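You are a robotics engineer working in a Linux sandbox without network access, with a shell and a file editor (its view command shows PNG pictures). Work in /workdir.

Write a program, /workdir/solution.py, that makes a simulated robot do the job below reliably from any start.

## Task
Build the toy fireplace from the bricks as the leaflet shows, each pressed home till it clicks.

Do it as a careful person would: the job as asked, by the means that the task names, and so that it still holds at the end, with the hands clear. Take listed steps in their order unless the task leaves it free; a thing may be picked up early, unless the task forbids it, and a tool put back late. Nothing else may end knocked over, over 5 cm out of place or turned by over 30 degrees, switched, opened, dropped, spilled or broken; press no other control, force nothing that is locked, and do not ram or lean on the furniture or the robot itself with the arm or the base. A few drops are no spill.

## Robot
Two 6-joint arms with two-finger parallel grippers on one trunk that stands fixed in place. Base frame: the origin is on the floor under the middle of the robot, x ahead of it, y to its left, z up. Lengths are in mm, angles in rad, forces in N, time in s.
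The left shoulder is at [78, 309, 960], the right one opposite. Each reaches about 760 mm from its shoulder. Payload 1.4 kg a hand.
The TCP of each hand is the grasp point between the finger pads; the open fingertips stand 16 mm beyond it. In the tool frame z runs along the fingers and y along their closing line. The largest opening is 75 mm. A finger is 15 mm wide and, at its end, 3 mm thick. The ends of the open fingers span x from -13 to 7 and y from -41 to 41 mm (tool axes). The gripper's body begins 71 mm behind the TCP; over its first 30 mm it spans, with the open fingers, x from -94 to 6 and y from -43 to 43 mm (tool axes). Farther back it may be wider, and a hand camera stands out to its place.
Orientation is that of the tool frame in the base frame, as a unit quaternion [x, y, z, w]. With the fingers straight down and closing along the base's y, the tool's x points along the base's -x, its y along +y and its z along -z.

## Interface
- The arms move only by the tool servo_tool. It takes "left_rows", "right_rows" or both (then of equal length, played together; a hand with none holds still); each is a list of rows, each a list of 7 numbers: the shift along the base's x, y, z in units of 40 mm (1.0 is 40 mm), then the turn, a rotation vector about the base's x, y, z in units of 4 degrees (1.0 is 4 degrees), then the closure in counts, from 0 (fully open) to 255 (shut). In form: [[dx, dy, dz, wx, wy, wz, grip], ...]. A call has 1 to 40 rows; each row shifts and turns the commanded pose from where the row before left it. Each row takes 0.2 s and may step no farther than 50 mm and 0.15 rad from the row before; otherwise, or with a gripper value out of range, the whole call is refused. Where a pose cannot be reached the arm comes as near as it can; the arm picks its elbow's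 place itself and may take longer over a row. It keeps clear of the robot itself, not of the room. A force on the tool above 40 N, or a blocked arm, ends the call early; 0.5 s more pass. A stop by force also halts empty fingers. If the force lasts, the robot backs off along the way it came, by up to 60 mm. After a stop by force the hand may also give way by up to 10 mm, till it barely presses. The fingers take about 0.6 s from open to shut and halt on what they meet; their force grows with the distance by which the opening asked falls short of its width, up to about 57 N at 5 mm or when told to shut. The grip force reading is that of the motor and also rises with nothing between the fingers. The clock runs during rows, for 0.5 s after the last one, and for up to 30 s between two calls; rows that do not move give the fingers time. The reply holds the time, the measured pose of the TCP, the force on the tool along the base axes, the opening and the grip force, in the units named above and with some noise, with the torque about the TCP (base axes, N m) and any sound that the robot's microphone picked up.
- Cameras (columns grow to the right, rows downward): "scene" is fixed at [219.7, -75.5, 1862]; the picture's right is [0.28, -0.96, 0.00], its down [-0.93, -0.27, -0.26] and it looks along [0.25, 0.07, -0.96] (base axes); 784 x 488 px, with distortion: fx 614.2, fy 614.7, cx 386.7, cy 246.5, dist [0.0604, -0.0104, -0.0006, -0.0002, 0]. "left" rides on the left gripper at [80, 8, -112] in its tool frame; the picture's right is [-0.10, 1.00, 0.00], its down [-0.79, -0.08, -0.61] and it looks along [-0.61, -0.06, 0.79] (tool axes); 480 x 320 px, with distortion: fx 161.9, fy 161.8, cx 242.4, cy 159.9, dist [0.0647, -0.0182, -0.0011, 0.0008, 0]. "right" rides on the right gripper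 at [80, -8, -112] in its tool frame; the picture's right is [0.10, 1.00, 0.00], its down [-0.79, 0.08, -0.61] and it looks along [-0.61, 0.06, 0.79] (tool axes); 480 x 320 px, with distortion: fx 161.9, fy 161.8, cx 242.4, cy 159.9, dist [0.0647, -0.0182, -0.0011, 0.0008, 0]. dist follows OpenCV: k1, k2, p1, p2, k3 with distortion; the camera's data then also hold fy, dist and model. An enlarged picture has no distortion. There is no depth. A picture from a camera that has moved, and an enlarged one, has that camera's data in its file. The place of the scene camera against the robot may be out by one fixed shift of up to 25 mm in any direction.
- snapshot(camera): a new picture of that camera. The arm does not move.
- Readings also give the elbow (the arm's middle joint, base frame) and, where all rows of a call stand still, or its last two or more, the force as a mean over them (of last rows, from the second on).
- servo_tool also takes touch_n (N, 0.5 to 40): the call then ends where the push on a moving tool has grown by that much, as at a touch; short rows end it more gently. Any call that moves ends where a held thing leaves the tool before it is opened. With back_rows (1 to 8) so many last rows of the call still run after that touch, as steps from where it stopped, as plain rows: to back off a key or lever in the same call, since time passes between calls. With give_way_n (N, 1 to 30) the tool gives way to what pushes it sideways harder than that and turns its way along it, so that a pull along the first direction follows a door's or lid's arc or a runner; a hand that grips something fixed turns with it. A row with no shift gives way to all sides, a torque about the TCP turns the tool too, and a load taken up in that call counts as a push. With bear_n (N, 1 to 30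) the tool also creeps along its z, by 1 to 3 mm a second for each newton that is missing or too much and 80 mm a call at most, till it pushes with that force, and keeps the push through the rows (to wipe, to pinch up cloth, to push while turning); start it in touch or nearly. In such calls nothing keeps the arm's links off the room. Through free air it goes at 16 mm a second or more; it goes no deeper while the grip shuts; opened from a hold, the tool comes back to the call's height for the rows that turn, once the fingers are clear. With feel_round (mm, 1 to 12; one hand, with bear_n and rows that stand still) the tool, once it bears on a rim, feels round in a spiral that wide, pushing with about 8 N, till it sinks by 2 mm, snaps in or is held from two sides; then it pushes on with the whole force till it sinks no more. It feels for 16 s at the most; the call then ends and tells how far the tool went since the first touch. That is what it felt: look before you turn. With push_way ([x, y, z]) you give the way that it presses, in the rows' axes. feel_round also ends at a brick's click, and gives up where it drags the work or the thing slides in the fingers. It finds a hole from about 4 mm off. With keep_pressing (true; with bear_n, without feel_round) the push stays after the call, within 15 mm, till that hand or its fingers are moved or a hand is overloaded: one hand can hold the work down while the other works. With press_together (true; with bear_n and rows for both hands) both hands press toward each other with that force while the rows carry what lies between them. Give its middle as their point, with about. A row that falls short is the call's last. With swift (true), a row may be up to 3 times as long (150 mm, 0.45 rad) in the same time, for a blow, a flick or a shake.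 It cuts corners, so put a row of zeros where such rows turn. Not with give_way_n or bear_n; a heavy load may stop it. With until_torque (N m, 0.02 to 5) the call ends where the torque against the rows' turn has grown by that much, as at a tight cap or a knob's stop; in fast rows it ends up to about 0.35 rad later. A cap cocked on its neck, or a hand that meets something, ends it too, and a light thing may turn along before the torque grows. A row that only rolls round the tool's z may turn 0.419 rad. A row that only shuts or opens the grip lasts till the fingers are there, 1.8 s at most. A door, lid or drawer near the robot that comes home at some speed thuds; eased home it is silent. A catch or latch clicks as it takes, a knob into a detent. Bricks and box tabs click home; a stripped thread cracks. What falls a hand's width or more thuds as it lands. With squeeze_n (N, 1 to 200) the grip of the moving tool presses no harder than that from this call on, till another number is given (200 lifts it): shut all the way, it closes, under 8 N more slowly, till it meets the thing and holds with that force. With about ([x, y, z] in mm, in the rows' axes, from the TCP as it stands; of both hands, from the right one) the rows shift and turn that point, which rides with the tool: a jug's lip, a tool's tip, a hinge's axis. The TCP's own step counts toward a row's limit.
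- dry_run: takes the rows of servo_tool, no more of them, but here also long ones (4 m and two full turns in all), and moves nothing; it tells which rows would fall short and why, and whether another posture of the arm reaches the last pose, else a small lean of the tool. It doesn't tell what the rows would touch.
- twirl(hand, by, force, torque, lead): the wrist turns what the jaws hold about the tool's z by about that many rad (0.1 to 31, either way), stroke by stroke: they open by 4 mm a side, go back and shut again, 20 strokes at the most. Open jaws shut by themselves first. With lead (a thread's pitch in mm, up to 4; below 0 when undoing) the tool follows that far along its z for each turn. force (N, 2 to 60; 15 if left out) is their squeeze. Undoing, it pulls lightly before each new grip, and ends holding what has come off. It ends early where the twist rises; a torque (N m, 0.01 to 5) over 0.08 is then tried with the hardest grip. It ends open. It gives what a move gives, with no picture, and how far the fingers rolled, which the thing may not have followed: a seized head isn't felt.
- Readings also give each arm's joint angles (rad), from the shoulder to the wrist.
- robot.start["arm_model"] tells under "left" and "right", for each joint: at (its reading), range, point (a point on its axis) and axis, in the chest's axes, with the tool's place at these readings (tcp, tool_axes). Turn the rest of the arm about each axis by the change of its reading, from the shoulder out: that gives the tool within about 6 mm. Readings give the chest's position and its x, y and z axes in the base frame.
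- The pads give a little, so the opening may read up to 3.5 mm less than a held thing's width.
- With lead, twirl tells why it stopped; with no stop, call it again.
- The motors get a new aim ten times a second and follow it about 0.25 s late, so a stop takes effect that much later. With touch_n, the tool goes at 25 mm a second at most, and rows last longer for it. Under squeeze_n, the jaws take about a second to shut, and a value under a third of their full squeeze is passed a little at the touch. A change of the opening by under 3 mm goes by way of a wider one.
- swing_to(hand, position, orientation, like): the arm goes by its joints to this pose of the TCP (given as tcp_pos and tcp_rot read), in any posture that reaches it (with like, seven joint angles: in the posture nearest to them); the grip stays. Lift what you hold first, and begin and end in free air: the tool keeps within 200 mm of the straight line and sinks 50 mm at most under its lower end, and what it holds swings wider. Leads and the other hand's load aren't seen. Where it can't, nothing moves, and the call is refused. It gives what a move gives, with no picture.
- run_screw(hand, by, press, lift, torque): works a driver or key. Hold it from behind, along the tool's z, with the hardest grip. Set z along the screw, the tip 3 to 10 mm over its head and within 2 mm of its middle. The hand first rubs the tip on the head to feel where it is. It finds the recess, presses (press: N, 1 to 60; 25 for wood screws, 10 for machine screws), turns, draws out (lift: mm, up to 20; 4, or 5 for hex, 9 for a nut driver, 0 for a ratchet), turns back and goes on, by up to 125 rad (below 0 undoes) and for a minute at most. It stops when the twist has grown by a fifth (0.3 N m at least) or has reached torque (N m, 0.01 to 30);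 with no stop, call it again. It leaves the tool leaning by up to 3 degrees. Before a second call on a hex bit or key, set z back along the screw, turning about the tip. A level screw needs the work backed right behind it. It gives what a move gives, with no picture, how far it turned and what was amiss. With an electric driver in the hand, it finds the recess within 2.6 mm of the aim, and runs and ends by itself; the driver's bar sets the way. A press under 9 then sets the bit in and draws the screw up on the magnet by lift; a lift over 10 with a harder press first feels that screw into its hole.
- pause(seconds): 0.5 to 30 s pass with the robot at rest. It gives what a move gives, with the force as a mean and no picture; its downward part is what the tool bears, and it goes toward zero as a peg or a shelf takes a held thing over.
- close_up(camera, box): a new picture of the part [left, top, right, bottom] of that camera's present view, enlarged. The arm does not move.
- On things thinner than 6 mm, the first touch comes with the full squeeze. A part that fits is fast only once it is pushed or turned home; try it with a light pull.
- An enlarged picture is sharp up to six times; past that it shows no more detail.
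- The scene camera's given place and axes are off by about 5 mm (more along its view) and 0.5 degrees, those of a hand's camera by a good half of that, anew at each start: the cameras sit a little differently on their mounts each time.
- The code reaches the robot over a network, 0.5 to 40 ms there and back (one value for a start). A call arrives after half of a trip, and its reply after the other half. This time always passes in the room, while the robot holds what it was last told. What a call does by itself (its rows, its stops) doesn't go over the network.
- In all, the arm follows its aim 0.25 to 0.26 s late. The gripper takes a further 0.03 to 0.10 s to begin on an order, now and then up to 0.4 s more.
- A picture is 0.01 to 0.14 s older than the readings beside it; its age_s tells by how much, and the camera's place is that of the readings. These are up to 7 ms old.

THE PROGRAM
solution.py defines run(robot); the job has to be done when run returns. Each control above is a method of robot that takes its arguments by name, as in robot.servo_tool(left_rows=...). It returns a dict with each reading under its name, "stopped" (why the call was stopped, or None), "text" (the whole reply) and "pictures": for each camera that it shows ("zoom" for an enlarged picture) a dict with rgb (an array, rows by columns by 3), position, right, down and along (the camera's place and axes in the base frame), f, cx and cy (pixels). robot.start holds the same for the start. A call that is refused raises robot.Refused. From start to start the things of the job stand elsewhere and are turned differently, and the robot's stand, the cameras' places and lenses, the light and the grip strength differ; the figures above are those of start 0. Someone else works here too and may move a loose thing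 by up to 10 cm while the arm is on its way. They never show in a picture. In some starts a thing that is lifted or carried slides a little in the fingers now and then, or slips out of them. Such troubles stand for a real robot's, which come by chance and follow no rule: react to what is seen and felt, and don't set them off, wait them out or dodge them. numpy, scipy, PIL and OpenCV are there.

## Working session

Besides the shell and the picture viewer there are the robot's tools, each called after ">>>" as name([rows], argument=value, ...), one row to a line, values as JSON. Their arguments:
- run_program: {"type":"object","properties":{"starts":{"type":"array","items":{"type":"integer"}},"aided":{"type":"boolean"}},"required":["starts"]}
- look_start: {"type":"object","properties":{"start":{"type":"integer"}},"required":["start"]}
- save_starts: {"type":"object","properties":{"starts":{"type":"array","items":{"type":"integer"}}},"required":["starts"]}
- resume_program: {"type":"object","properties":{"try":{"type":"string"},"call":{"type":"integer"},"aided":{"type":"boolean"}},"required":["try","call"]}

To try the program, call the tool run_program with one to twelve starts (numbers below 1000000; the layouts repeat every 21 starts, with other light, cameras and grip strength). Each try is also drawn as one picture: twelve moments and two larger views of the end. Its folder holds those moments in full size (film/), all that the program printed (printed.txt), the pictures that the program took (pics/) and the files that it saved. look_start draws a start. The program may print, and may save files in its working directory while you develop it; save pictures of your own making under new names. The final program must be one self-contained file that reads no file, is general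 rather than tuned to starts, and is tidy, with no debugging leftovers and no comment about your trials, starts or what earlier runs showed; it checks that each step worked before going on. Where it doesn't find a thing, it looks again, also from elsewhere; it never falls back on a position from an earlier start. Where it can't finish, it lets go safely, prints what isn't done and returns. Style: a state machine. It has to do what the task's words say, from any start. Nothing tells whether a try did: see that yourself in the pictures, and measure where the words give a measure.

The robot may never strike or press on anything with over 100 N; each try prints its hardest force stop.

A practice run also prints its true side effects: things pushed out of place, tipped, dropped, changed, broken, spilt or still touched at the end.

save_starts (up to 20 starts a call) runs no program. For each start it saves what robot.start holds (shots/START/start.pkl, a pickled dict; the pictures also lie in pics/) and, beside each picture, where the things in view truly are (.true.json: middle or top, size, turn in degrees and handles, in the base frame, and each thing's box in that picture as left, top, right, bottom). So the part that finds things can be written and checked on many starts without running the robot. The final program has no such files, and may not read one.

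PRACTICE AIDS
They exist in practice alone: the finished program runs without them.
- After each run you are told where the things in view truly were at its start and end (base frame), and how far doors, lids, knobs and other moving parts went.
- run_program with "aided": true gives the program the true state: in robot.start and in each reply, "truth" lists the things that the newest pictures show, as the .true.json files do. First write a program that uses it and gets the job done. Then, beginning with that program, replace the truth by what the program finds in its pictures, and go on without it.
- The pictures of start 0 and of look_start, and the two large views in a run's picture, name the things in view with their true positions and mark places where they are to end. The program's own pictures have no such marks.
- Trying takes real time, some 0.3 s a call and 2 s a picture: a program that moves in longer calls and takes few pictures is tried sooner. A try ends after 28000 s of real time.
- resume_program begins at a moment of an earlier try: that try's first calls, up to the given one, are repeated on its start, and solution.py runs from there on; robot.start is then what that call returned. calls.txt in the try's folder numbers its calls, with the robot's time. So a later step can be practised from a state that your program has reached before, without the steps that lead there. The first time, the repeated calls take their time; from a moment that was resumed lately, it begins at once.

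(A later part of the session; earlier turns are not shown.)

View /workdir/tmp/a.png

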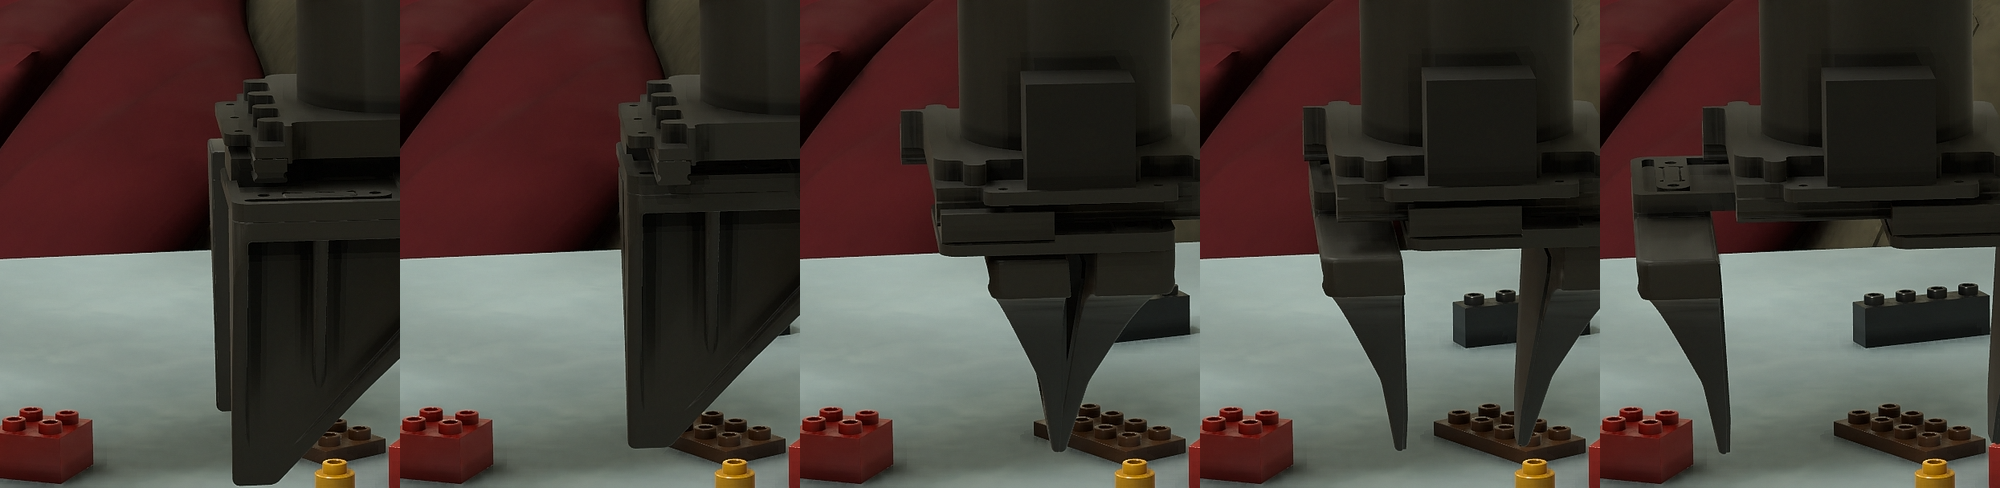

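View /workdir/tmp/b.png

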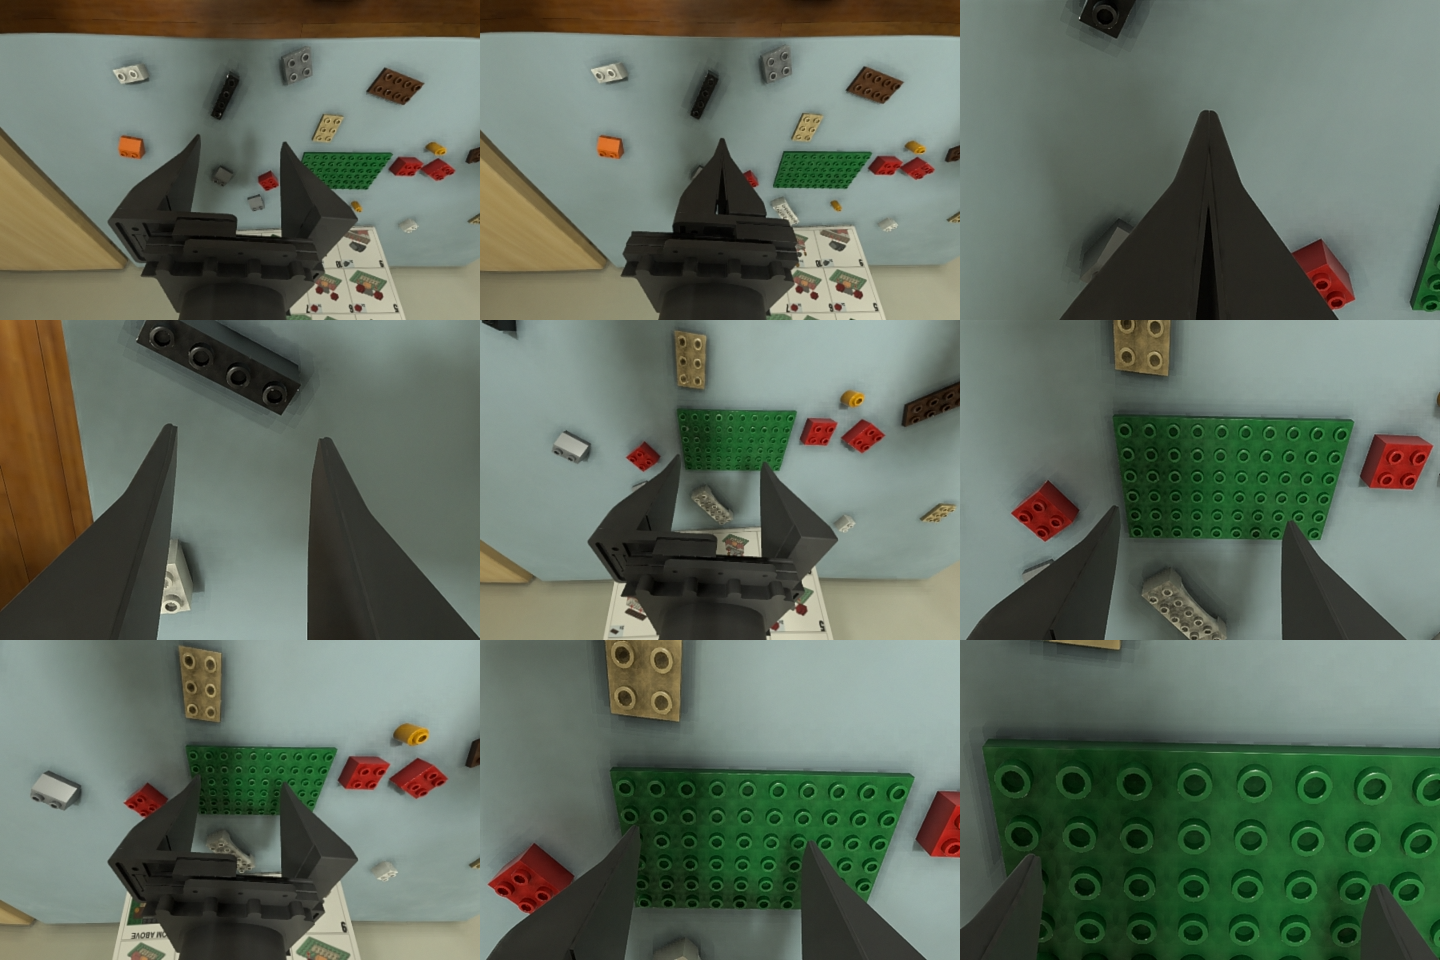

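```bash
mkdir -p /workdir/src /workdir/exp && cd /workdir
cat > src/a_base.py <<'E'
"""Builds the toy fireplace of the leaflet on the green base plate."""
import itertools

import cv2
import numpy as np
from scipy.spatial import ConvexHull
from scipy.spatial.transform import Rotation

# ---------------------------------------------------------------- poses (4 x 4, mm)

UP = np.array([0.0, 0.0, 1.0])
DEG = np.pi / 180


def pose(place=(0, 0, 0), axes=np.eye(3)):
    T = np.eye(4)
    T[:3, :3], T[:3, 3] = axes, place
    return T


def shift(x=0.0, y=0.0, z=0.0):
    return pose((x, y, z))


def turn(x=0.0, y=0.0, z=0.0):
    return pose(axes=cv2.Rodrigues(np.array([x, y, z], float))[0])


def inv(T):
    return pose(-T[:3, :3].T @ T[:3, 3], T[:3, :3].T)


def carry(T, points):
    return np.asarray(points, float) @ T[:3, :3].T + T[:3, 3]


def from_twist(v):
    return shift(*v[:3]) @ turn(*v[3:])


def to_twist(T):
    return np.r_[T[:3, 3], Rotation.from_matrix(T[:3, :3]).as_rotvec()]


def yaw_of(T):
    return np.arctan2(T[1, 0] - T[0, 1], T[0, 0] + T[1, 1])


def lean_of(T):
    return np.arccos(np.clip(T[2, 2], -1, 1))


def wrap(angle, period=2 * np.pi):
    return (angle + period / 2) % period - period / 2


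def norm(v):
    return np.linalg.norm(v, axis=-1)


def unit(v):
    return v / np.maximum(norm(v), 1e-9)[..., None]


def dot(a, b):
    return (a * b).sum(-1)


FINGERS_DOWN = turn(y=np.pi)


# ---------------------------------------------------------------- kinematics

class Chain:
    """The six joints of one arm: a turret, three parallel hinges and a two-joint wrist."""

    def __init__(self, model, chest):
        used = [i for i, axis in enumerate(model["axis"]) if norm(np.array(axis)) > 0.5]
        self.at = np.array(model["at"])[used]
        self.limits = np.array(model["range"])[used]
        self.points = carry(chest, np.array(model["point"])[used])
        self.axes = unit(np.array(model["axis"])[used] @ chest[:3, :3].T)
        self.tool = chest @ pose(model["tcp"], Rotation.from_matrix(np.array(model["tool_axes"]).T).as_matrix())
        p, a = self.points, self.axes
        self.foot = p[0, :2]
        self.wrist = carry(inv(self.tool), p[4] + a[4] * dot(p[5] - p[4], a[4]))
        self.shoulder = np.array([norm(p[1, :2] - self.foot), p[1, 2]])
        self.upper, self.fore = norm(p[2] - p[1]), norm(p[3] - p[2])
        self.drop = norm(np.cross(p[3] - p[4], a[4]))
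        out = unit(np.r_[p[3, :2] - self.foot, 0])
        side = np.cross(UP, out)
        self.signs = np.sign(dot(a, np.array([UP, side, side, side, out, self.tool[:3, 2]])))
        self.zero = self.at - self.signs * self._angles(self.tool[None])[0][0]

    def _angles(self, T):
        wrist = T[:, :3, :3] @ self.wrist + T[:, :3, 3]
        flat = wrist[:, :2] - self.foot
        out = np.c_[unit(flat), np.zeros(len(T))]
        side = np.cross(UP, out)
        z = T[:, :3, 2]
        pitch = np.arctan2(-dot(z, out), -z[:, 2])
        fifth = out * np.cos(pitch)[:, None] - UP * np.sin(pitch)[:, None]
        r = norm(flat) + self.drop * np.sin(pitch) - self.shoulder[0]
        h = wrist[:, 2] + self.drop * np.cos(pitch) - self.shoulder[1]
        span = np.hypot(r, h)
        elbow = np.arccos(np.clip((span ** 2 - self.upper ** 2 - self.fore ** 2)
                                  / (2 * self.upper * self.fore), -1, 1))
        lift = np.arctan2(r, h) - np.arctan2(self.fore * np.sin(elbow), self.upper + self.fore * np.cos(elbow))
        roll = np.arctan2(dot(T[:, :3, 1], fifth), -dot(T[:, :3, 0], fifth))
        angles = np.c_[np.arctan2(flat[:, 1], flat[:, 0]), lift, elbow, pitch - lift - elbow,
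                       np.arcsin(np.clip(dot(z, side), -1, 1)), roll]
        return angles, self.upper + self.fore - span

    def joints(self, T):
        return self.zero + self.signs * self._angles(T[None])[0][0]

    def room(self, poses):
        """For each tool pose, the least distance of a joint from its end (rad); below 0 it is out of reach."""
        angles, slack = self._angles(np.reshape(poses, (-1, 4, 4)))
        q = self.zero + self.signs * angles
        ends = np.minimum(q - self.limits[:, 0], self.limits[:, 1] - q).min(1)
        return np.minimum(ends, (slack - 4) / 100)

    def forward(self, q):
        """The tool's pose, and each joint's point and axis."""
        T, points, axes = np.eye(4), [], []
        for p, a, angle in zip(self.points, self.axes, q - self.at):
            points.append(carry(T, p))
            axes.append(T[:3, :3] @ a)
            T = T @ pose(p) @ turn(*(a * angle)) @ pose(-p)
        return T @ self.tool, np.array(points), np.array(axes)

E
cat > exp/common.py <<'E'

import pickle, time
class Dev:
    def __init__(s, robot):
        s.robot=robot; s.st=robot.start; s.out=[]
        s.cmd={h:s.read(s.st,h) for h in ('left','right')}
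        s.chain={h:Chain(s.st['arm_model'][h],pose((0,0,960))) for h in s.cmd}
        s.mount={h:inv(s.chain[h].tool)@s.campose(s.st['pictures'][h]) for h in s.cmd}
        s.last=s.st
    def campose(s,p): return pose(p['position'],np.c_[p['right'],p['down'],p['along']])
    def read(s,r,h): return pose(r[h+'_tcp_pos'],Rotation.from_quat(r[h+'_tcp_rot']).as_matrix())
    def call(s,name,tag=None,**k):
        r=getattr(s.robot,name)(**k)
        s.out.append((name,k,dict(r),tag))
        if 'left_tcp_pos' in r: s.last=r
        return r
    def go(s,h,T,g=0,still=0,step=35,**k):
        d=T[:3,3]-s.cmd[h][:3,3]; w=Rotation.from_matrix(T[:3,:3]@s.cmd[h][:3,:3].T).as_rotvec()
        n=int(max(1,np.ceil(norm(d)/step),np.ceil(norm(w)/.14)))
        rows=[[float(x) for x in list(d/n/40)+list(np.degrees(w)/n/4)+[g]]]*n+[[0]*6+[g]]*still
        r=s.call('servo_tool',tag=T,**{h+'_rows':rows},**k)
        s.cmd[h]=T
        return r
    def zoom(s,h,u,v,w,tag=None):
        u=np.clip(u,w,480-w); v=np.clip(v,w*2/3,320-w*2/3)
        return s.call('close_up',tag=tag,camera=h,box=[float(u-w),float(v-w*2/3),float(u+w),float(v+w*2/3)])
    def zoom_at(s,h,p,rad,tag=None):
        c=carry(inv(s.read(s.last,h)@s.mount[h]),p)
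        return s.zoom(h,242+162*c[0]/c[2],160+162*c[1]/c[2],min(240,max(40,162*rad/c[2])),tag)
    def save(s):
        pickle.dump((s.st,s.out),open('out.pkl','wb'))
E
cat > exp/calib.py <<'E'
def run(robot):
    D=Dev(robot); rng=np.random.default_rng(1)
    tr=robot.start['truth']
    pl=np.array([t for t in tr if 'green' in t['name']][0]['centre'])
    for h,sg in (('left',1),('right',-1)):
        D.go(h,shift(230,sg*470,960)@turn(z=sg*.6)@FINGERS_DOWN)
    for h,sg in (('right',-1),('left',1)):
        ch=D.chain[h]
        az=np.arctan2(*(pl[:2]-ch.foot)[::-1])
        n=0
        while n<40:
            T=shift(*(pl+[rng.uniform(-200,100),rng.uniform(-200,200),rng.uniform(70,200)]))@turn(z=az)@turn(x=rng.uniform(-.3,.3),y=rng.uniform(-.6,.2))@turn(z=rng.uniform(-1.8,1.8))@FINGERS_DOWN
            c=carry(inv(T@D.mount[h]),pl)
            if ch.room(T)[0]<.1 or abs(c[0]/c[2])>.8 or not -.65<c[1]/c[2]<-.15 or T[0,3]<280: continue
            n+=1
            D.go(h,T,still=1)
            D.zoom_at(h,pl,150,('plate',h))
        T0=shift(*(pl+[0,0,80]))@turn(z=az)@shift(10)@turn(y=-.15)@FINGERS_DOWN
        for ax in range(6):
            for s in (-1,0,1,0):
                v=np.zeros(6); v[ax]=s*(8 if ax<3 else .08)
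                D.go(h,T0@from_twist(v),still=1)
                D.zoom_at(h,pl,110,('small',h))
        for t in tr[1:]:
            p=np.array(t['centre'])
            if norm(p[:2]-ch.foot)>norm(p[:2]-ch.foot*[1,-1]): continue
            az=np.arctan2(*(p[:2]-ch.foot)[::-1])
            for tilt in np.arange(0,1.2,.1):
                T=shift(*(p+[0,0,65]))@turn(z=az)@turn(y=-tilt)@FINGERS_DOWN
                if ch.room(T)[0]>.1:
                    D.go(h,T,still=1); D.zoom_at(h,p,70,('piece',h,t)); break
        D.go(h,shift(230,sg*470,960)@turn(z=sg*.6)@FINGERS_DOWN)
    D.save()
E
cat > build.sh <<'E'
#!/bin/bash
cd /workdir
if [ -z "$1" ]; then cat src/[a-z]_*.py > solution.py; else cat src/[a-z]_*.py > solution.py; for f in "$@"; do cat exp/$f.py >> solution.py; done; fi
cat src/[a-z]_*.py > lib.py
python3 -m py_compile solution.py
E
chmod +x build.sh; ./build.sh common calib
python3 -c "
from lib import *
import pickle
np.set_printoptions(precision=3,suppress=True)
st=pickle.load(open('shots/12/start.pkl','rb'))
for h in ('left','right'):
    c=Chain(st['arm_model'][h],pose((0,0,960)))
    print(c.wrist,c.shoulder,c.upper,c.fore,c.drop,c.signs,c.zero)
    q=np.array([.3,.9,1.2,.3,1.0,1.5]); print(c.joints(c.forward(q)[0]))
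o=pickle.load(open('runs/004_start12/out.pkl','rb'))
for n,k,r in o[:24:3]:
    if n=='servo_tool':
        T=pose(r['right_tcp_pos'],Rotation.from_quat(r['right_tcp_rot']).as_matrix())
        q=np.delete(r['right_joint angles'],2)
        print(c.joints(T)-q,to_twist(inv(T)@c.forward(q)[0]))
for s in range(4):
  st=pickle.load(open(f'shots/{s}/start.pkl','rb'))
  for h in ('left','right'):
    c=Chain(st['arm_model'][h],pose((0,0,960)));p=st['pictures'][h]
    print(to_twist(inv(c.tool)@pose(p['position'],np.c_[p['right'],p['down'],p['along']])),p['f'],p['cx'],p['cy'])
"
```

```text
[ -44.021   -0.027 -166.267] [ 19.945 960.   ] 264.0167797697715 252.3521745497748 74.09500642164403 [-1.  1.  1.  1.  1. -1.] [-0.     0.     0.24   2.901  1.571  0.   ]
[0.3 0.9 1.2 0.3 1.  1.5]
[ -43.995    0.056 -166.272] [ 19.986 960.   ] 264.05476704653535 252.1718858239356 73.995192971463 [ 1.  1.  1.  1. -1.  1.] [-0.    -0.     0.24   2.902  1.571 -0.   ]
[0.3 0.9 1.2 0.3 1.  1.5]
[ 0.002  0.002 -0.002  0.002  0.001  0.002] [ 0.079 -0.458 -0.154 -0.001 -0.002  0.   ]
[ 0.001  0.    -0.    -0.     0.001 -0.001] [ 0.179 -0.27  -0.055 -0.001 -0.     0.002]
[ 0.001  0.002 -0.002  0.001 -0.     0.001] [ 0.293 -0.462 -0.215  0.    -0.001  0.   ]
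[ 0.001  0.001 -0.001  0.001  0.001  0.   ] [-0.176  0.053 -0.071 -0.001  0.     0.   ]
[-0.     0.    -0.     0.001  0.001  0.001] [ 0.224  0.165 -0.072 -0.001  0.    -0.002]
[ 0.    -0.003  0.003 -0.003 -0.002 -0.003] [ 0.237 -0.221  0.425  0.002  0.002  0.003]
[ 0.    -0.002  0.004 -0.002  0.    -0.001] [-0.188  0.134 -0.062 -0.     0.     0.001]
[  79.731    7.973 -111.038   -0.499   -0.548    1.6  ] 161.9 242.4 159.9
[  80.214   -6.858 -112.449   -0.536   -0.485    1.413] 161.9 242.4 159.9
[  79.872    7.923 -110.723   -0.495   -0.548    1.602] 161.9 242.4 159.9
[  80.79    -6.953 -112.586   -0.532   -0.484    1.416] 161.9 242.4 159.9
[  80.338    7.814 -110.996   -0.497   -0.547    1.601] 161.9 242.4 159.9
[  79.684   -8.665 -112.204   -0.534   -0.483    1.415] 161.9 242.4 159.9
[  79.861    8.103 -110.873   -0.497   -0.546    1.603] 161.9 242.4 159.9
[  80.795   -7.248 -112.619   -0.534   -0.483    1.417] 161.9 242.4 159.9
```

>>> run_program(starts=[4,13], aided=true)

```text
start 4: the program ran to its end; ended at 320 s after 290 calls; force stops 0; side effects: none; picture: runs/005_start4/film.png
truly, at the start (base frame, mm): green base plate middle [402.0, 6.0, 745.0], turned 176.0 degrees; black one-by-four brick middle [260.0, 360.0, 752.0], turned 132.0 degrees; black one-by-four brick middle [287.0, -416.0, 752.0], turned 55.0 degrees; orange two-by-two sloped brick middle [262.0, -335.0, 752.0], turned -6.0 degrees; beige two-by-three building plate middle [476.0, 154.0, 745.0], turned 92.0 degrees; beige two-by-three building plate middle [438.0, -117.0, 745.0], turned -73.0 degrees; red two-by-two brick middle [262.0, 171.0, 752.0], turned -134.0 degrees; red two-by-two brick middle [578.0, 263.0, 752.0], turned 104.0 degrees; red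 two-by-two brick middle [400.0, -246.0, 752.0], turned -154.0 degrees; white two-by-six arch brick middle [511.0, -244.0, 752.0], turned -171.0 degrees; white one-by-two brick middle [558.0, -74.0, 752.0], turned 167.0 degrees; white one-by-two brick middle [523.0, 220.0, 752.0], turned 51.0 degrees; brown two-by-four building plate middle [275.0, 432.0, 745.0], turned -11.0 degrees; brown two-by-four building plate middle [357.0, 225.0, 745.0], turned -61.0 degrees; grey two-by-two sloped brick middle [278.0, -68.0, 752.0], turned -97.0 degrees; grey two-by-two sloped brick middle [400.0, -357.0, 752.0], turned 125.0 degrees
truly, at the end (base frame, mm): green base plate middle [402.0, 6.0, 745.0], turned 176.0 degrees; black one-by-four brick middle [260.0, 360.0, 752.0], turned 132.0 degrees; black one-by-four brick middle [287.0, -416.0, 752.0], turned 55.0 degrees; orange two-by-two sloped brick middle [262.0, -335.0, 752.0], turned -6.0 degrees; beige two-by-three building plate middle [476.0, 154.0, 745.0], turned 92.0 degrees; beige two-by-three building plate middle [438.0, -117.0, 745.0], turned -73.0 degrees; red two-by-two brick middle [262.0, 171.0, 752.0], turned -134.0 degrees; red two-by-two brick middle [578.0, 263.0, 752.0], turned 104.0 degrees; red two-by-two brick middle [544.0, 363.0, 752.0], turned 102.0 degrees; red two-by-two brick middle [400.0, -246.0, 752.0], turned -154.0 degrees; white two-by-six arch brick middle [511.0, -244.0, 752.0], turned -171.0 degrees; white one-by-two brick middle [558.0, -74.0, 752.0], turned 167.0 degrees; white one-by-two brick middle [523.0, 220.0, 752.0], turned 51.0 degrees; brown two-by-four building plate middle [275.0, 432.0, 745.0], turned -11.0 degrees; brown two-by-four building plate middle [357.0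, 225.0, 745.0], turned -61.0 degrees; grey two-by-two sloped brick middle [278.0, -68.0, 752.0], turned -97.0 degrees

start 13: the program ran to its end; ended at 289 s after 290 calls; force stops 0; side effects: none; picture: runs/005_start13/film.png
truly, at the start (base frame, mm): green base plate middle [486.0, -8.0, 745.0], turned 125.0 degrees; black one-by-four brick middle [411.0, 336.0, 752.0], turned -4.0 degrees; black one-by-four brick middle [524.0, -385.0, 752.0], turned 5.0 degrees; orange two-by-two sloped brick middle [363.0, -54.0, 752.0], turned -141.0 degrees; beige two-by-three building plate middle [678.0, -13.0, 745.0], turned 92.0 degrees; beige two-by-three building plate middle [485.0, -327.0, 745.0], turned -92.0 degrees; red two-by-two brick middle [675.0, 310.0, 752.0], turned -172.0 degrees; red two-by-two brick middle [646.0, 99.0, 752.0], turned -164.0 degrees; red two-by-two brick middle [432.0, 157.0, 752.0], turned 100.0 degrees; red two-by-two brick middle [616.0, -86.0, 752.0], turned -162.0 degrees; white two-by-six arch brick middle [502.0, -189.0, 752.0], turned -87.0 degrees; white one-by-two brick middle [600.0, -318.0, 752.0], turned 98.0 degrees; white one-by-two brick middle [557.0, 121.0, 752.0], turned -179.0 degrees; brown two-by-four building plate middle [550.0, 346.0, 745.0], turned 107.0 degrees; brown two-by-four building plate middle [565.0, 210.0, 745.0], turned -46.0 degrees; grey two-by-two sloped brick middle [693.0, -275.0, 752.0], turned -86.0 degrees
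truly, at the end (base frame, mm): green base plate middle [486.0, -8.0, 745.0], turned 125.0 degrees; black one-by-four brick middle [411.0, 336.0, 752.0], turned -4.0 degrees; black one-by-four brick middle [524.0, -385.0, 752.0], turned 5.0 degrees; orange two-by-two sloped brick middle [363.0, -54.0, 752.0], turned -141.0 degrees; beige two-by-three building plate middle [678.0, -13.0, 745.0], turned 92.0 degrees; beige two-by-three building plate middle [485.0, -327.0, 745.0], turned -92.0 degrees; red two-by-two brick middle [675.0, 310.0, 752.0], turned -172.0 degrees; red two-by-two brick middle [646.0, 99.0, 752.0], turned -164.0 degrees; red two-by-two brick middle [432.0, 157.0, 752.0], turned 100.0 degrees; red two-by-two brick middle [616.0, -86.0, 752.0], turned -162.0 degrees; white two-by-six arch brick middle [502.0, -189.0, 752.0], turned -87.0 degrees; white one-by-two brick middle [600.0, -318.0, 752.0], turned 98.0 degrees; white one-by-two brick middle [557.0, 121.0, 752.0], turned -179.0 degrees; brown two-by-four building plate middle [550.0, 346.0, 745.0], turned 107.0 degrees; brown two-by-four building plate middle [565.0, 210.0, 745.0], turned -46.0 degrees; grey two-by-two sloped brick middle [693.0, -275.0, 752.0], turned -86.0 degrees
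```

```bash
cd /workdir && python3 -c "
from lib import *
import pickle,glob
np.set_printoptions(precision=4,suppress=True)
ims=[]
for f in sorted(glob.glob('runs/00[56]*/out.pkl')):
    st,o=pickle.load(open(f,'rb'))
    M={'left':[],'right':[]}
    for n,k,r,tag in o:
        if n=='servo_tool': last=r
        else:
            h=tag[1];p=r['pictures']['zoom']
            T=pose(last[h+'_tcp_pos'],Rotation.from_quat(last[h+'_tcp_rot']).as_matrix())
            M[h].append(to_twist(inv(T)@pose(p['position'],np.c_[p['right'],p['down'],p['along']])))
            if tag[0]=='piece': ims.append(p['rgb'][40:280,90:390,::-1])
    for h in M: print(np.mean(M[h],0),np.std(M[h],0))
cv2.imwrite('tmp/a.png',np.vstack([np.hstack(ims[i:i+6]) for i in range(0,30,6)]))
"
```

```text
[  80.2057    8.1965 -111.1089   -0.4958   -0.5469    1.6006] [0.3012 0.3806 0.2081 0.0013 0.0018 0.0011]
[  80.778    -7.7899 -112.1848   -0.5325   -0.4843    1.4154] [0.7965 0.6142 0.3011 0.0016 0.0018 0.0009]
[  80.0126    7.7202 -110.9142   -0.4975   -0.5483    1.6012] [0.2635 0.2607 0.1605 0.0012 0.0012 0.0009]
[  79.4845   -8.315  -112.3727   -0.5334   -0.4843    1.4144] [0.5491 0.5254 0.2433 0.0012 0.0011 0.0008]
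```

View /workdir/tmp/a.png

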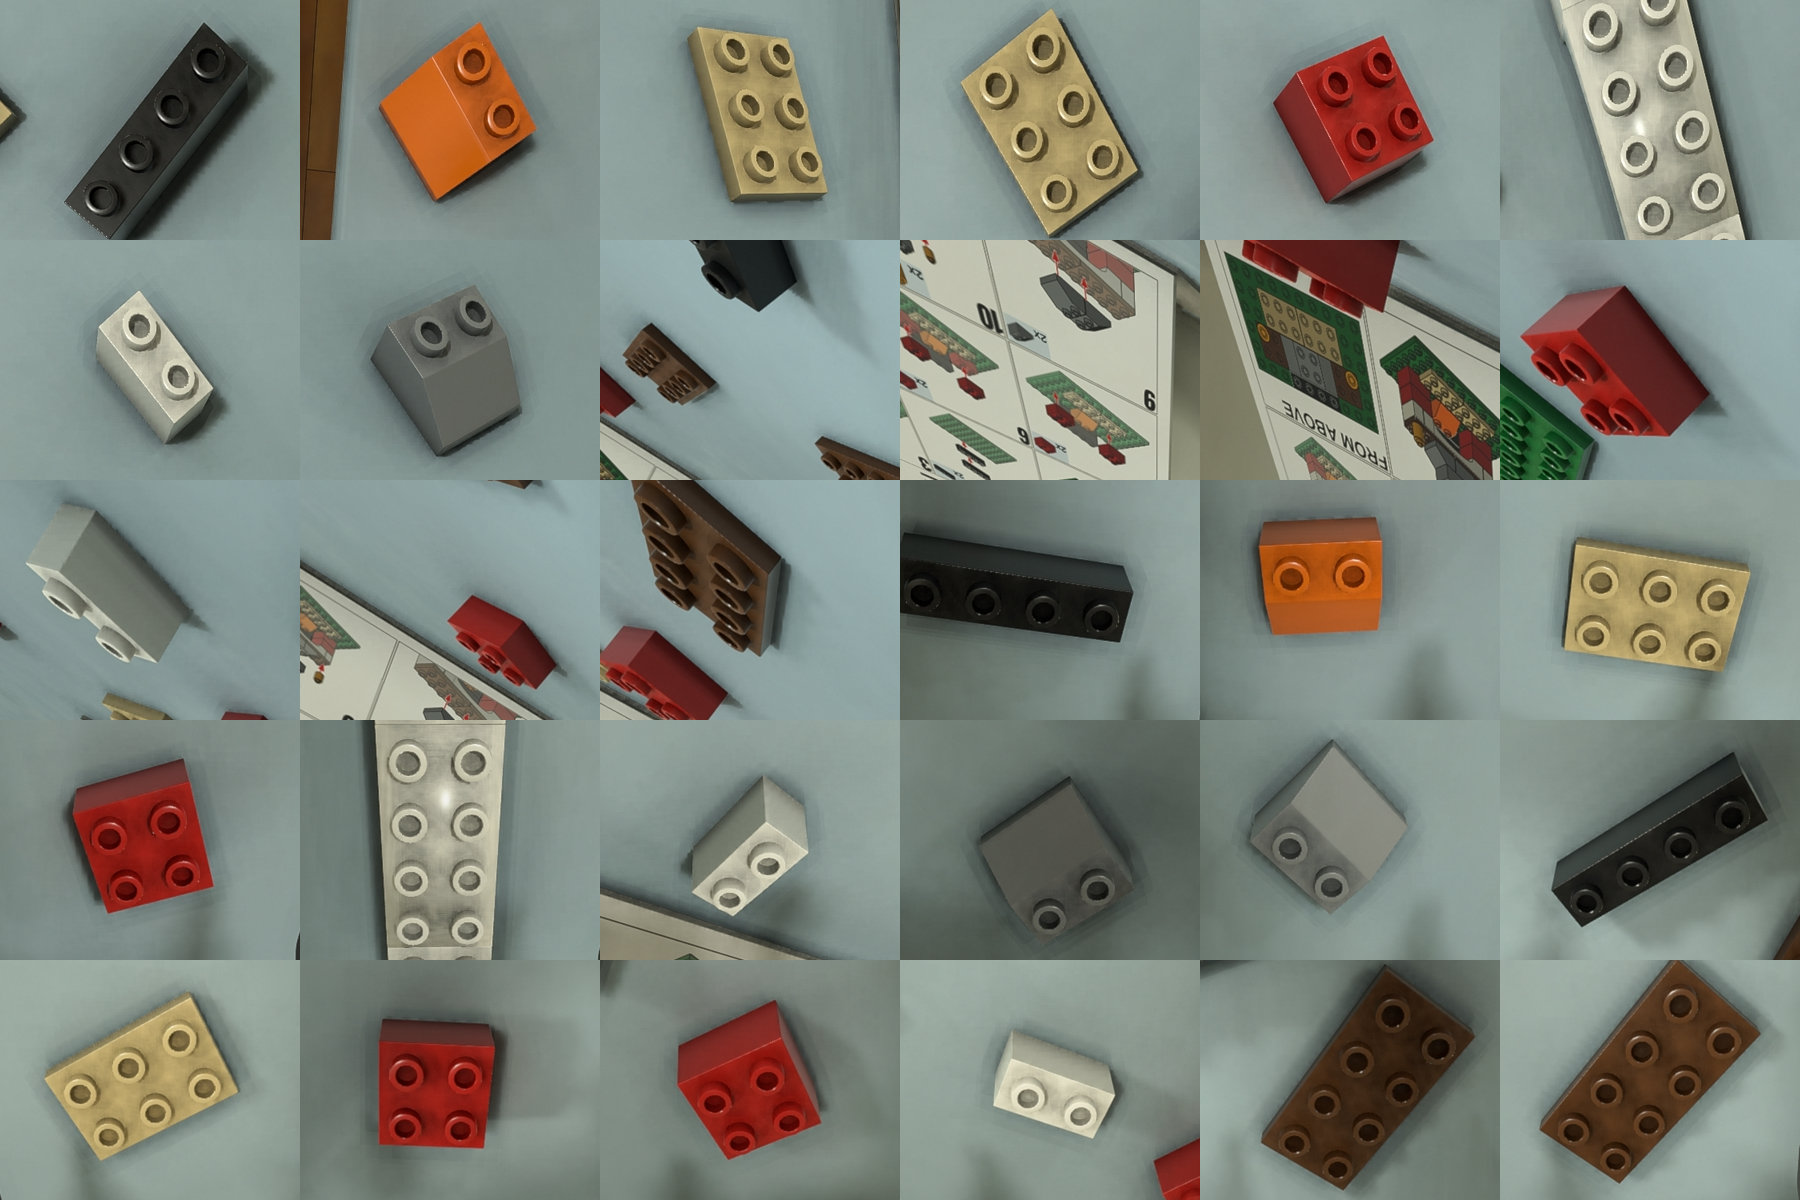

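```bash
cd /workdir && python3 -c "
from lib import *
import pickle,glob
np.set_printoptions(precision=3,suppress=True,linewidth=160)
for f in sorted(glob.glob('runs/005*/out.pkl')):
    st,o=pickle.load(open(f,'rb'))
    print(f);cnt=0
    A={'left':[],'right':[]}
    for i,(n,k,r,tag) in enumerate(o):
        if n=='servo_tool':
            last=r;h=list(k)[0][:-5]
            T=pose(last[h+'_tcp_pos'],Rotation.from_quat(last[h+'_tcp_rot']).as_matrix())
            e=to_twist(inv(tag)@T)
            extra=[l for l in r['text'].split('\n') if not l.startswith(('left_','right_','time','chest')) and 'allow a turn' not in l]
            if (norm(e[:3])>6 and cnt<3) or extra: cnt+=1;print(i,h,e,r['stopped'],extra,r[h+'_joint angles'])
        else:
            p=r['pictures']['zoom']; A[tag[1]].append((T,pose(p['position'],np.c_[p['right'],p['down'],p['along']])))
    for h in A:
        M=np.vstack([np.c_[T[:3,:3],np.eye(3)] for T,C in A[h]]);b=np.concatenate([C[:3,3]-T[:3,3] for T,C in A[h]])
        x=np.linalg.lstsq(M,b,rcond=None)[0];print(h,x,(M@x-b).std())
"
```

```text
runs/005_start13/out.pkl
26 right [ 55.264 -42.297   8.733  -0.044   0.444   2.444] None ['right hand out of reach, approached as far as the arm can: row 4 (row 4: joint 6 at its end (1 is at the shoulder); short by 2.0 mm and 0.052 rad)'] [0.644, -0.319, 0.0, 2.527, 0.473, 1.464, -2.051]
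28 right [-55.373  30.707 -32.131  -0.033   0.417   2.373] None ["right hand out of reach, approached as far as the arm can: row 21 (row 21: the arm can't take that pose from this posture; short by 9.0 mm and 0.07 rad)"] [0.899, 1.333, 0.0, 0.283, 1.415, 2.028, 1.077]
30 right [12.016 56.07   8.038  0.057  0.324  2.156] None ['right hand out of reach, approached as far as the arm can: row 10 (row 10: joint 6 at its end (1 is at the shoulder); short by 10.0 mm and 0.105 rad)'] [0.77, 0.518, 0.0, 1.641, 0.915, 1.422, 2.051]
40 right [ 2.095 11.555 48.017  0.021  0.238  0.542] None ['right hand out of reach, approached as far as the arm can: row 2 (row 2: joint 6 at its end (1 is at the shoulder); short by 5.0 mm and 0.105 rad)'] [0.463, 0.431, 0.0, 1.672, 0.873, 1.517, 2.053]
44 right [19.942 -8.036 35.781  0.045  0.281  0.726] None ["right hand out of reach, approached as far as the arm can: row 12 (row 12: the arm can't take that pose from this posture; short by 7.0 mm and 0.052 rad)"] [0.447, 1.339, 0.0, 0.302, 1.45, 1.395, 0.508]
64 right [ 45.749 -16.462  32.148  -1.011   0.636   2.856] None ['right hand out of reach, approached as far as the arm can: row 4 (row 4: joint 4 at its end (1 is at the shoulder); short by 2.0 mm and 0.122 rad)'] [0.279, 1.117, 0.0, 0.988, 1.534, 1.211, 1.422]
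68 right [ -6.619 -65.664  22.954  -0.279   0.745   1.102] None ['right hand out of reach, approached as far as the arm can: row 8 (row 8: joint 6 at its end (1 is at the shoulder); short by 5.0 mm and 0.105 rad)'] [-0.232, 0.314, 0.0, 2.391, 0.305, 0.49, 2.058]
74 right [   4.534 -105.838   -4.664   -0.031    0.754    0.494] None ['right hand out of reach, approached as far as the arm can: row 10 (row 10: joint 6 at its end (1 is at the shoulder); short by 5.0 mm and 0.087 rad)'] [0.403, 0.681, 0.0, 2.021, -0.257, 0.883, 2.047]
80 right [60.149 68.78  -6.305 -0.453  0.141  2.205] None ['right hand out of reach, approached as far as the arm can: row 1 (row 1: joint 4 at its end (1 is at the shoulder); short by 3.0 mm and 0.052 rad)'] [0.473, 0.946, 0.0, 1.042, 1.529, 1.471, 0.574]
134 right [ 42.796 -58.169 -92.861  -0.318   0.234   2.186] None ['right hand out of reach, approached as far as the arm can: row 9 (row 9: joint 6 at its end (1 is at the shoulder); short by 11.0 mm and 0.035 rad)'] [0.129, 0.935, 0.0, 1.726, -0.497, 1.028, 2.053]
173 left [ 53.782  34.488 101.851  -0.06    0.043  -2.553] None ['left hand out of reach, approached as far as the arm can: row 4 (row 4: joint 6 at its end (1 is at the shoulder); short by 7.0 mm and 0.122 rad)'] [0.78, 0.614, 0.0, 1.791, 0.258, 1.655, -2.051]
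175 left [-37.754  35.698  78.377   0.102  -0.165   1.663] None ['left hand out of reach, approached as far as the arm can: row 1 (row 1: joint 6 at its end (1 is at the shoulder); short by 7.0 mm and 0.14 rad)'] [0.782, 0.614, 0.0, 1.794, 0.258, 1.656, -2.049]
181 left [-36.799  26.718  79.811   0.035  -0.103   1.416] None ['left hand out of reach, approached as far as the arm can: row 8 (row 8: joint 6 at its end (1 is at the shoulder); short by 10.0 mm and 0.122 rad)'] [0.398, 1.011, 0.0, 1.031, 0.63, 1.389, -2.051]
189 left [101.93  155.268  76.003  -0.131  -0.325   0.052] None ['left hand out of reach, approached as far as the arm can: row 3 (row 3: joint 6 at its end (1 is at the shoulder); short by 11.0 mm and 0.122 rad)'] [0.4, 1.011, 0.0, 1.117, 0.866, 1.178, -2.047]
191 left [-85.799  24.071 115.186  -0.876  -0.022  -2.606] None ['left hand out of reach, approached as far as the arm can: row 1 (row 1: joint 6 at its end (1 is at the shoulder); short by 10.0 mm and 0.14 rad)'] [0.4, 1.011, 0.0, 1.119, 0.864, 1.178, -2.054]
193 left [-36.35  -44.92  149.884  -0.254  -0.256  -3.044] None ['left hand out of reach, approached as far as the arm can: row 1 (row 1: joint 6 at its end (1 is at the shoulder); short by 32.0 mm and 0.122 rad)'] [0.4, 1.005, 0.0, 1.127, 0.86, 1.178, -2.054]
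195 left [29.374 94.155 50.115  0.242 -0.062  1.176] None ['left hand out of reach, approached as far as the arm can: row 1 (row 1: joint 6 at its end (1 is at the shoulder); short by 7.0 mm and 0.14 rad)'] [0.403, 1.005, 0.0, 1.126, 0.86, 1.178, -2.054]
197 left [-88.829 -41.68   58.705   0.276  -0.063   1.369] None ["left hand out of reach, approached as far as the arm can: row 16 (row 16: the arm can't take that pose from this posture; short by 4.0 mm and 0.052 rad)"] [0.51, 1.29, 0.0, 0.326, 1.112, 1.382, 0.168]
209 left [  0.476  20.081 101.931   0.468   0.091   0.313] None ['left hand out of reach, approached as far as the arm can: row 2 (row 2: joint 6 at its end (1 is at the shoulder); short by 14.0 mm and 0.122 rad)'] [0.494, 0.623, 0.0, 1.466, 1.002, 1.484, -2.053]
211 left [-26.213   3.994  89.365   0.4     0.148   0.697] None ['left hand out of reach, approached as far as the arm can: row 8 (row 8: joint 4 at its end (1 is at the shoulder); short by 4.0 mm and 0.122 rad)'] [0.394, 1.103, 0.0, 0.634, 1.529, 1.164, -1.374]
213 left [44.151 15.84  18.253  0.49   0.228  1.242] None ['left hand out of reach, approached as far as the arm can: row 1 (row 1: joint 4 at its end (1 is at the shoulder); short by 13.0 mm and 0.07 rad)'] [0.4, 1.168, 0.0, 0.532, 1.546, 1.157, -1.304]
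215 left [ 41.954 -54.385 -17.526   0.519   0.187   0.757] None ['left hand out of reach, approached as far as the arm can: row 9 (row 9: joint 6 at its end (1 is at the shoulder); short by 4.0 mm and 0.07 rad)'] [0.682, 1.061, 0.0, 0.827, 1.215, 1.532, -2.051]
219 left [74.964 -4.792 16.727  0.557 -0.056  0.277] None ['left hand out of reach, approached as far as the arm can: row 9 (row 9: joint 4 at its end (1 is at the shoulder); short by 12.0 mm and 0.14 rad)'] [0.007, 0.997, 0.0, 1.052, 1.532, 0.813, -1.115]
221 left [172.297 -14.148   4.898   0.471  -0.501  -0.407] None ['left hand out of reach, approached as far as the arm can: row 3 (row 3: joint 4 at its end (1 is at the shoulder); short by 8.0 mm and 0.052 rad)'] [0.229, 0.991, 0.0, 1.082, 1.529, 0.923, -1.197]
left [  80.047    7.868 -111.579    0.288    0.23    -0.624] 0.1892925567036767
right [  80.044   -7.873 -111.359   -0.293    0.855    1.189] 0.18149005383642472
runs/005_start4/out.pkl
287 left [-2.801 -4.965  3.4    0.004 -0.002 -0.011] None [] [0.258, 0.499, 0.0, 1.923, 0.717, 1.567, 0.021]
left [  80.091    7.877 -111.636    0.113   -0.363   -0.686] 0.18356899985635303
right [  80.019   -7.844 -111.506    0.855   -0.166    1.022] 0.17491110025774073
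```

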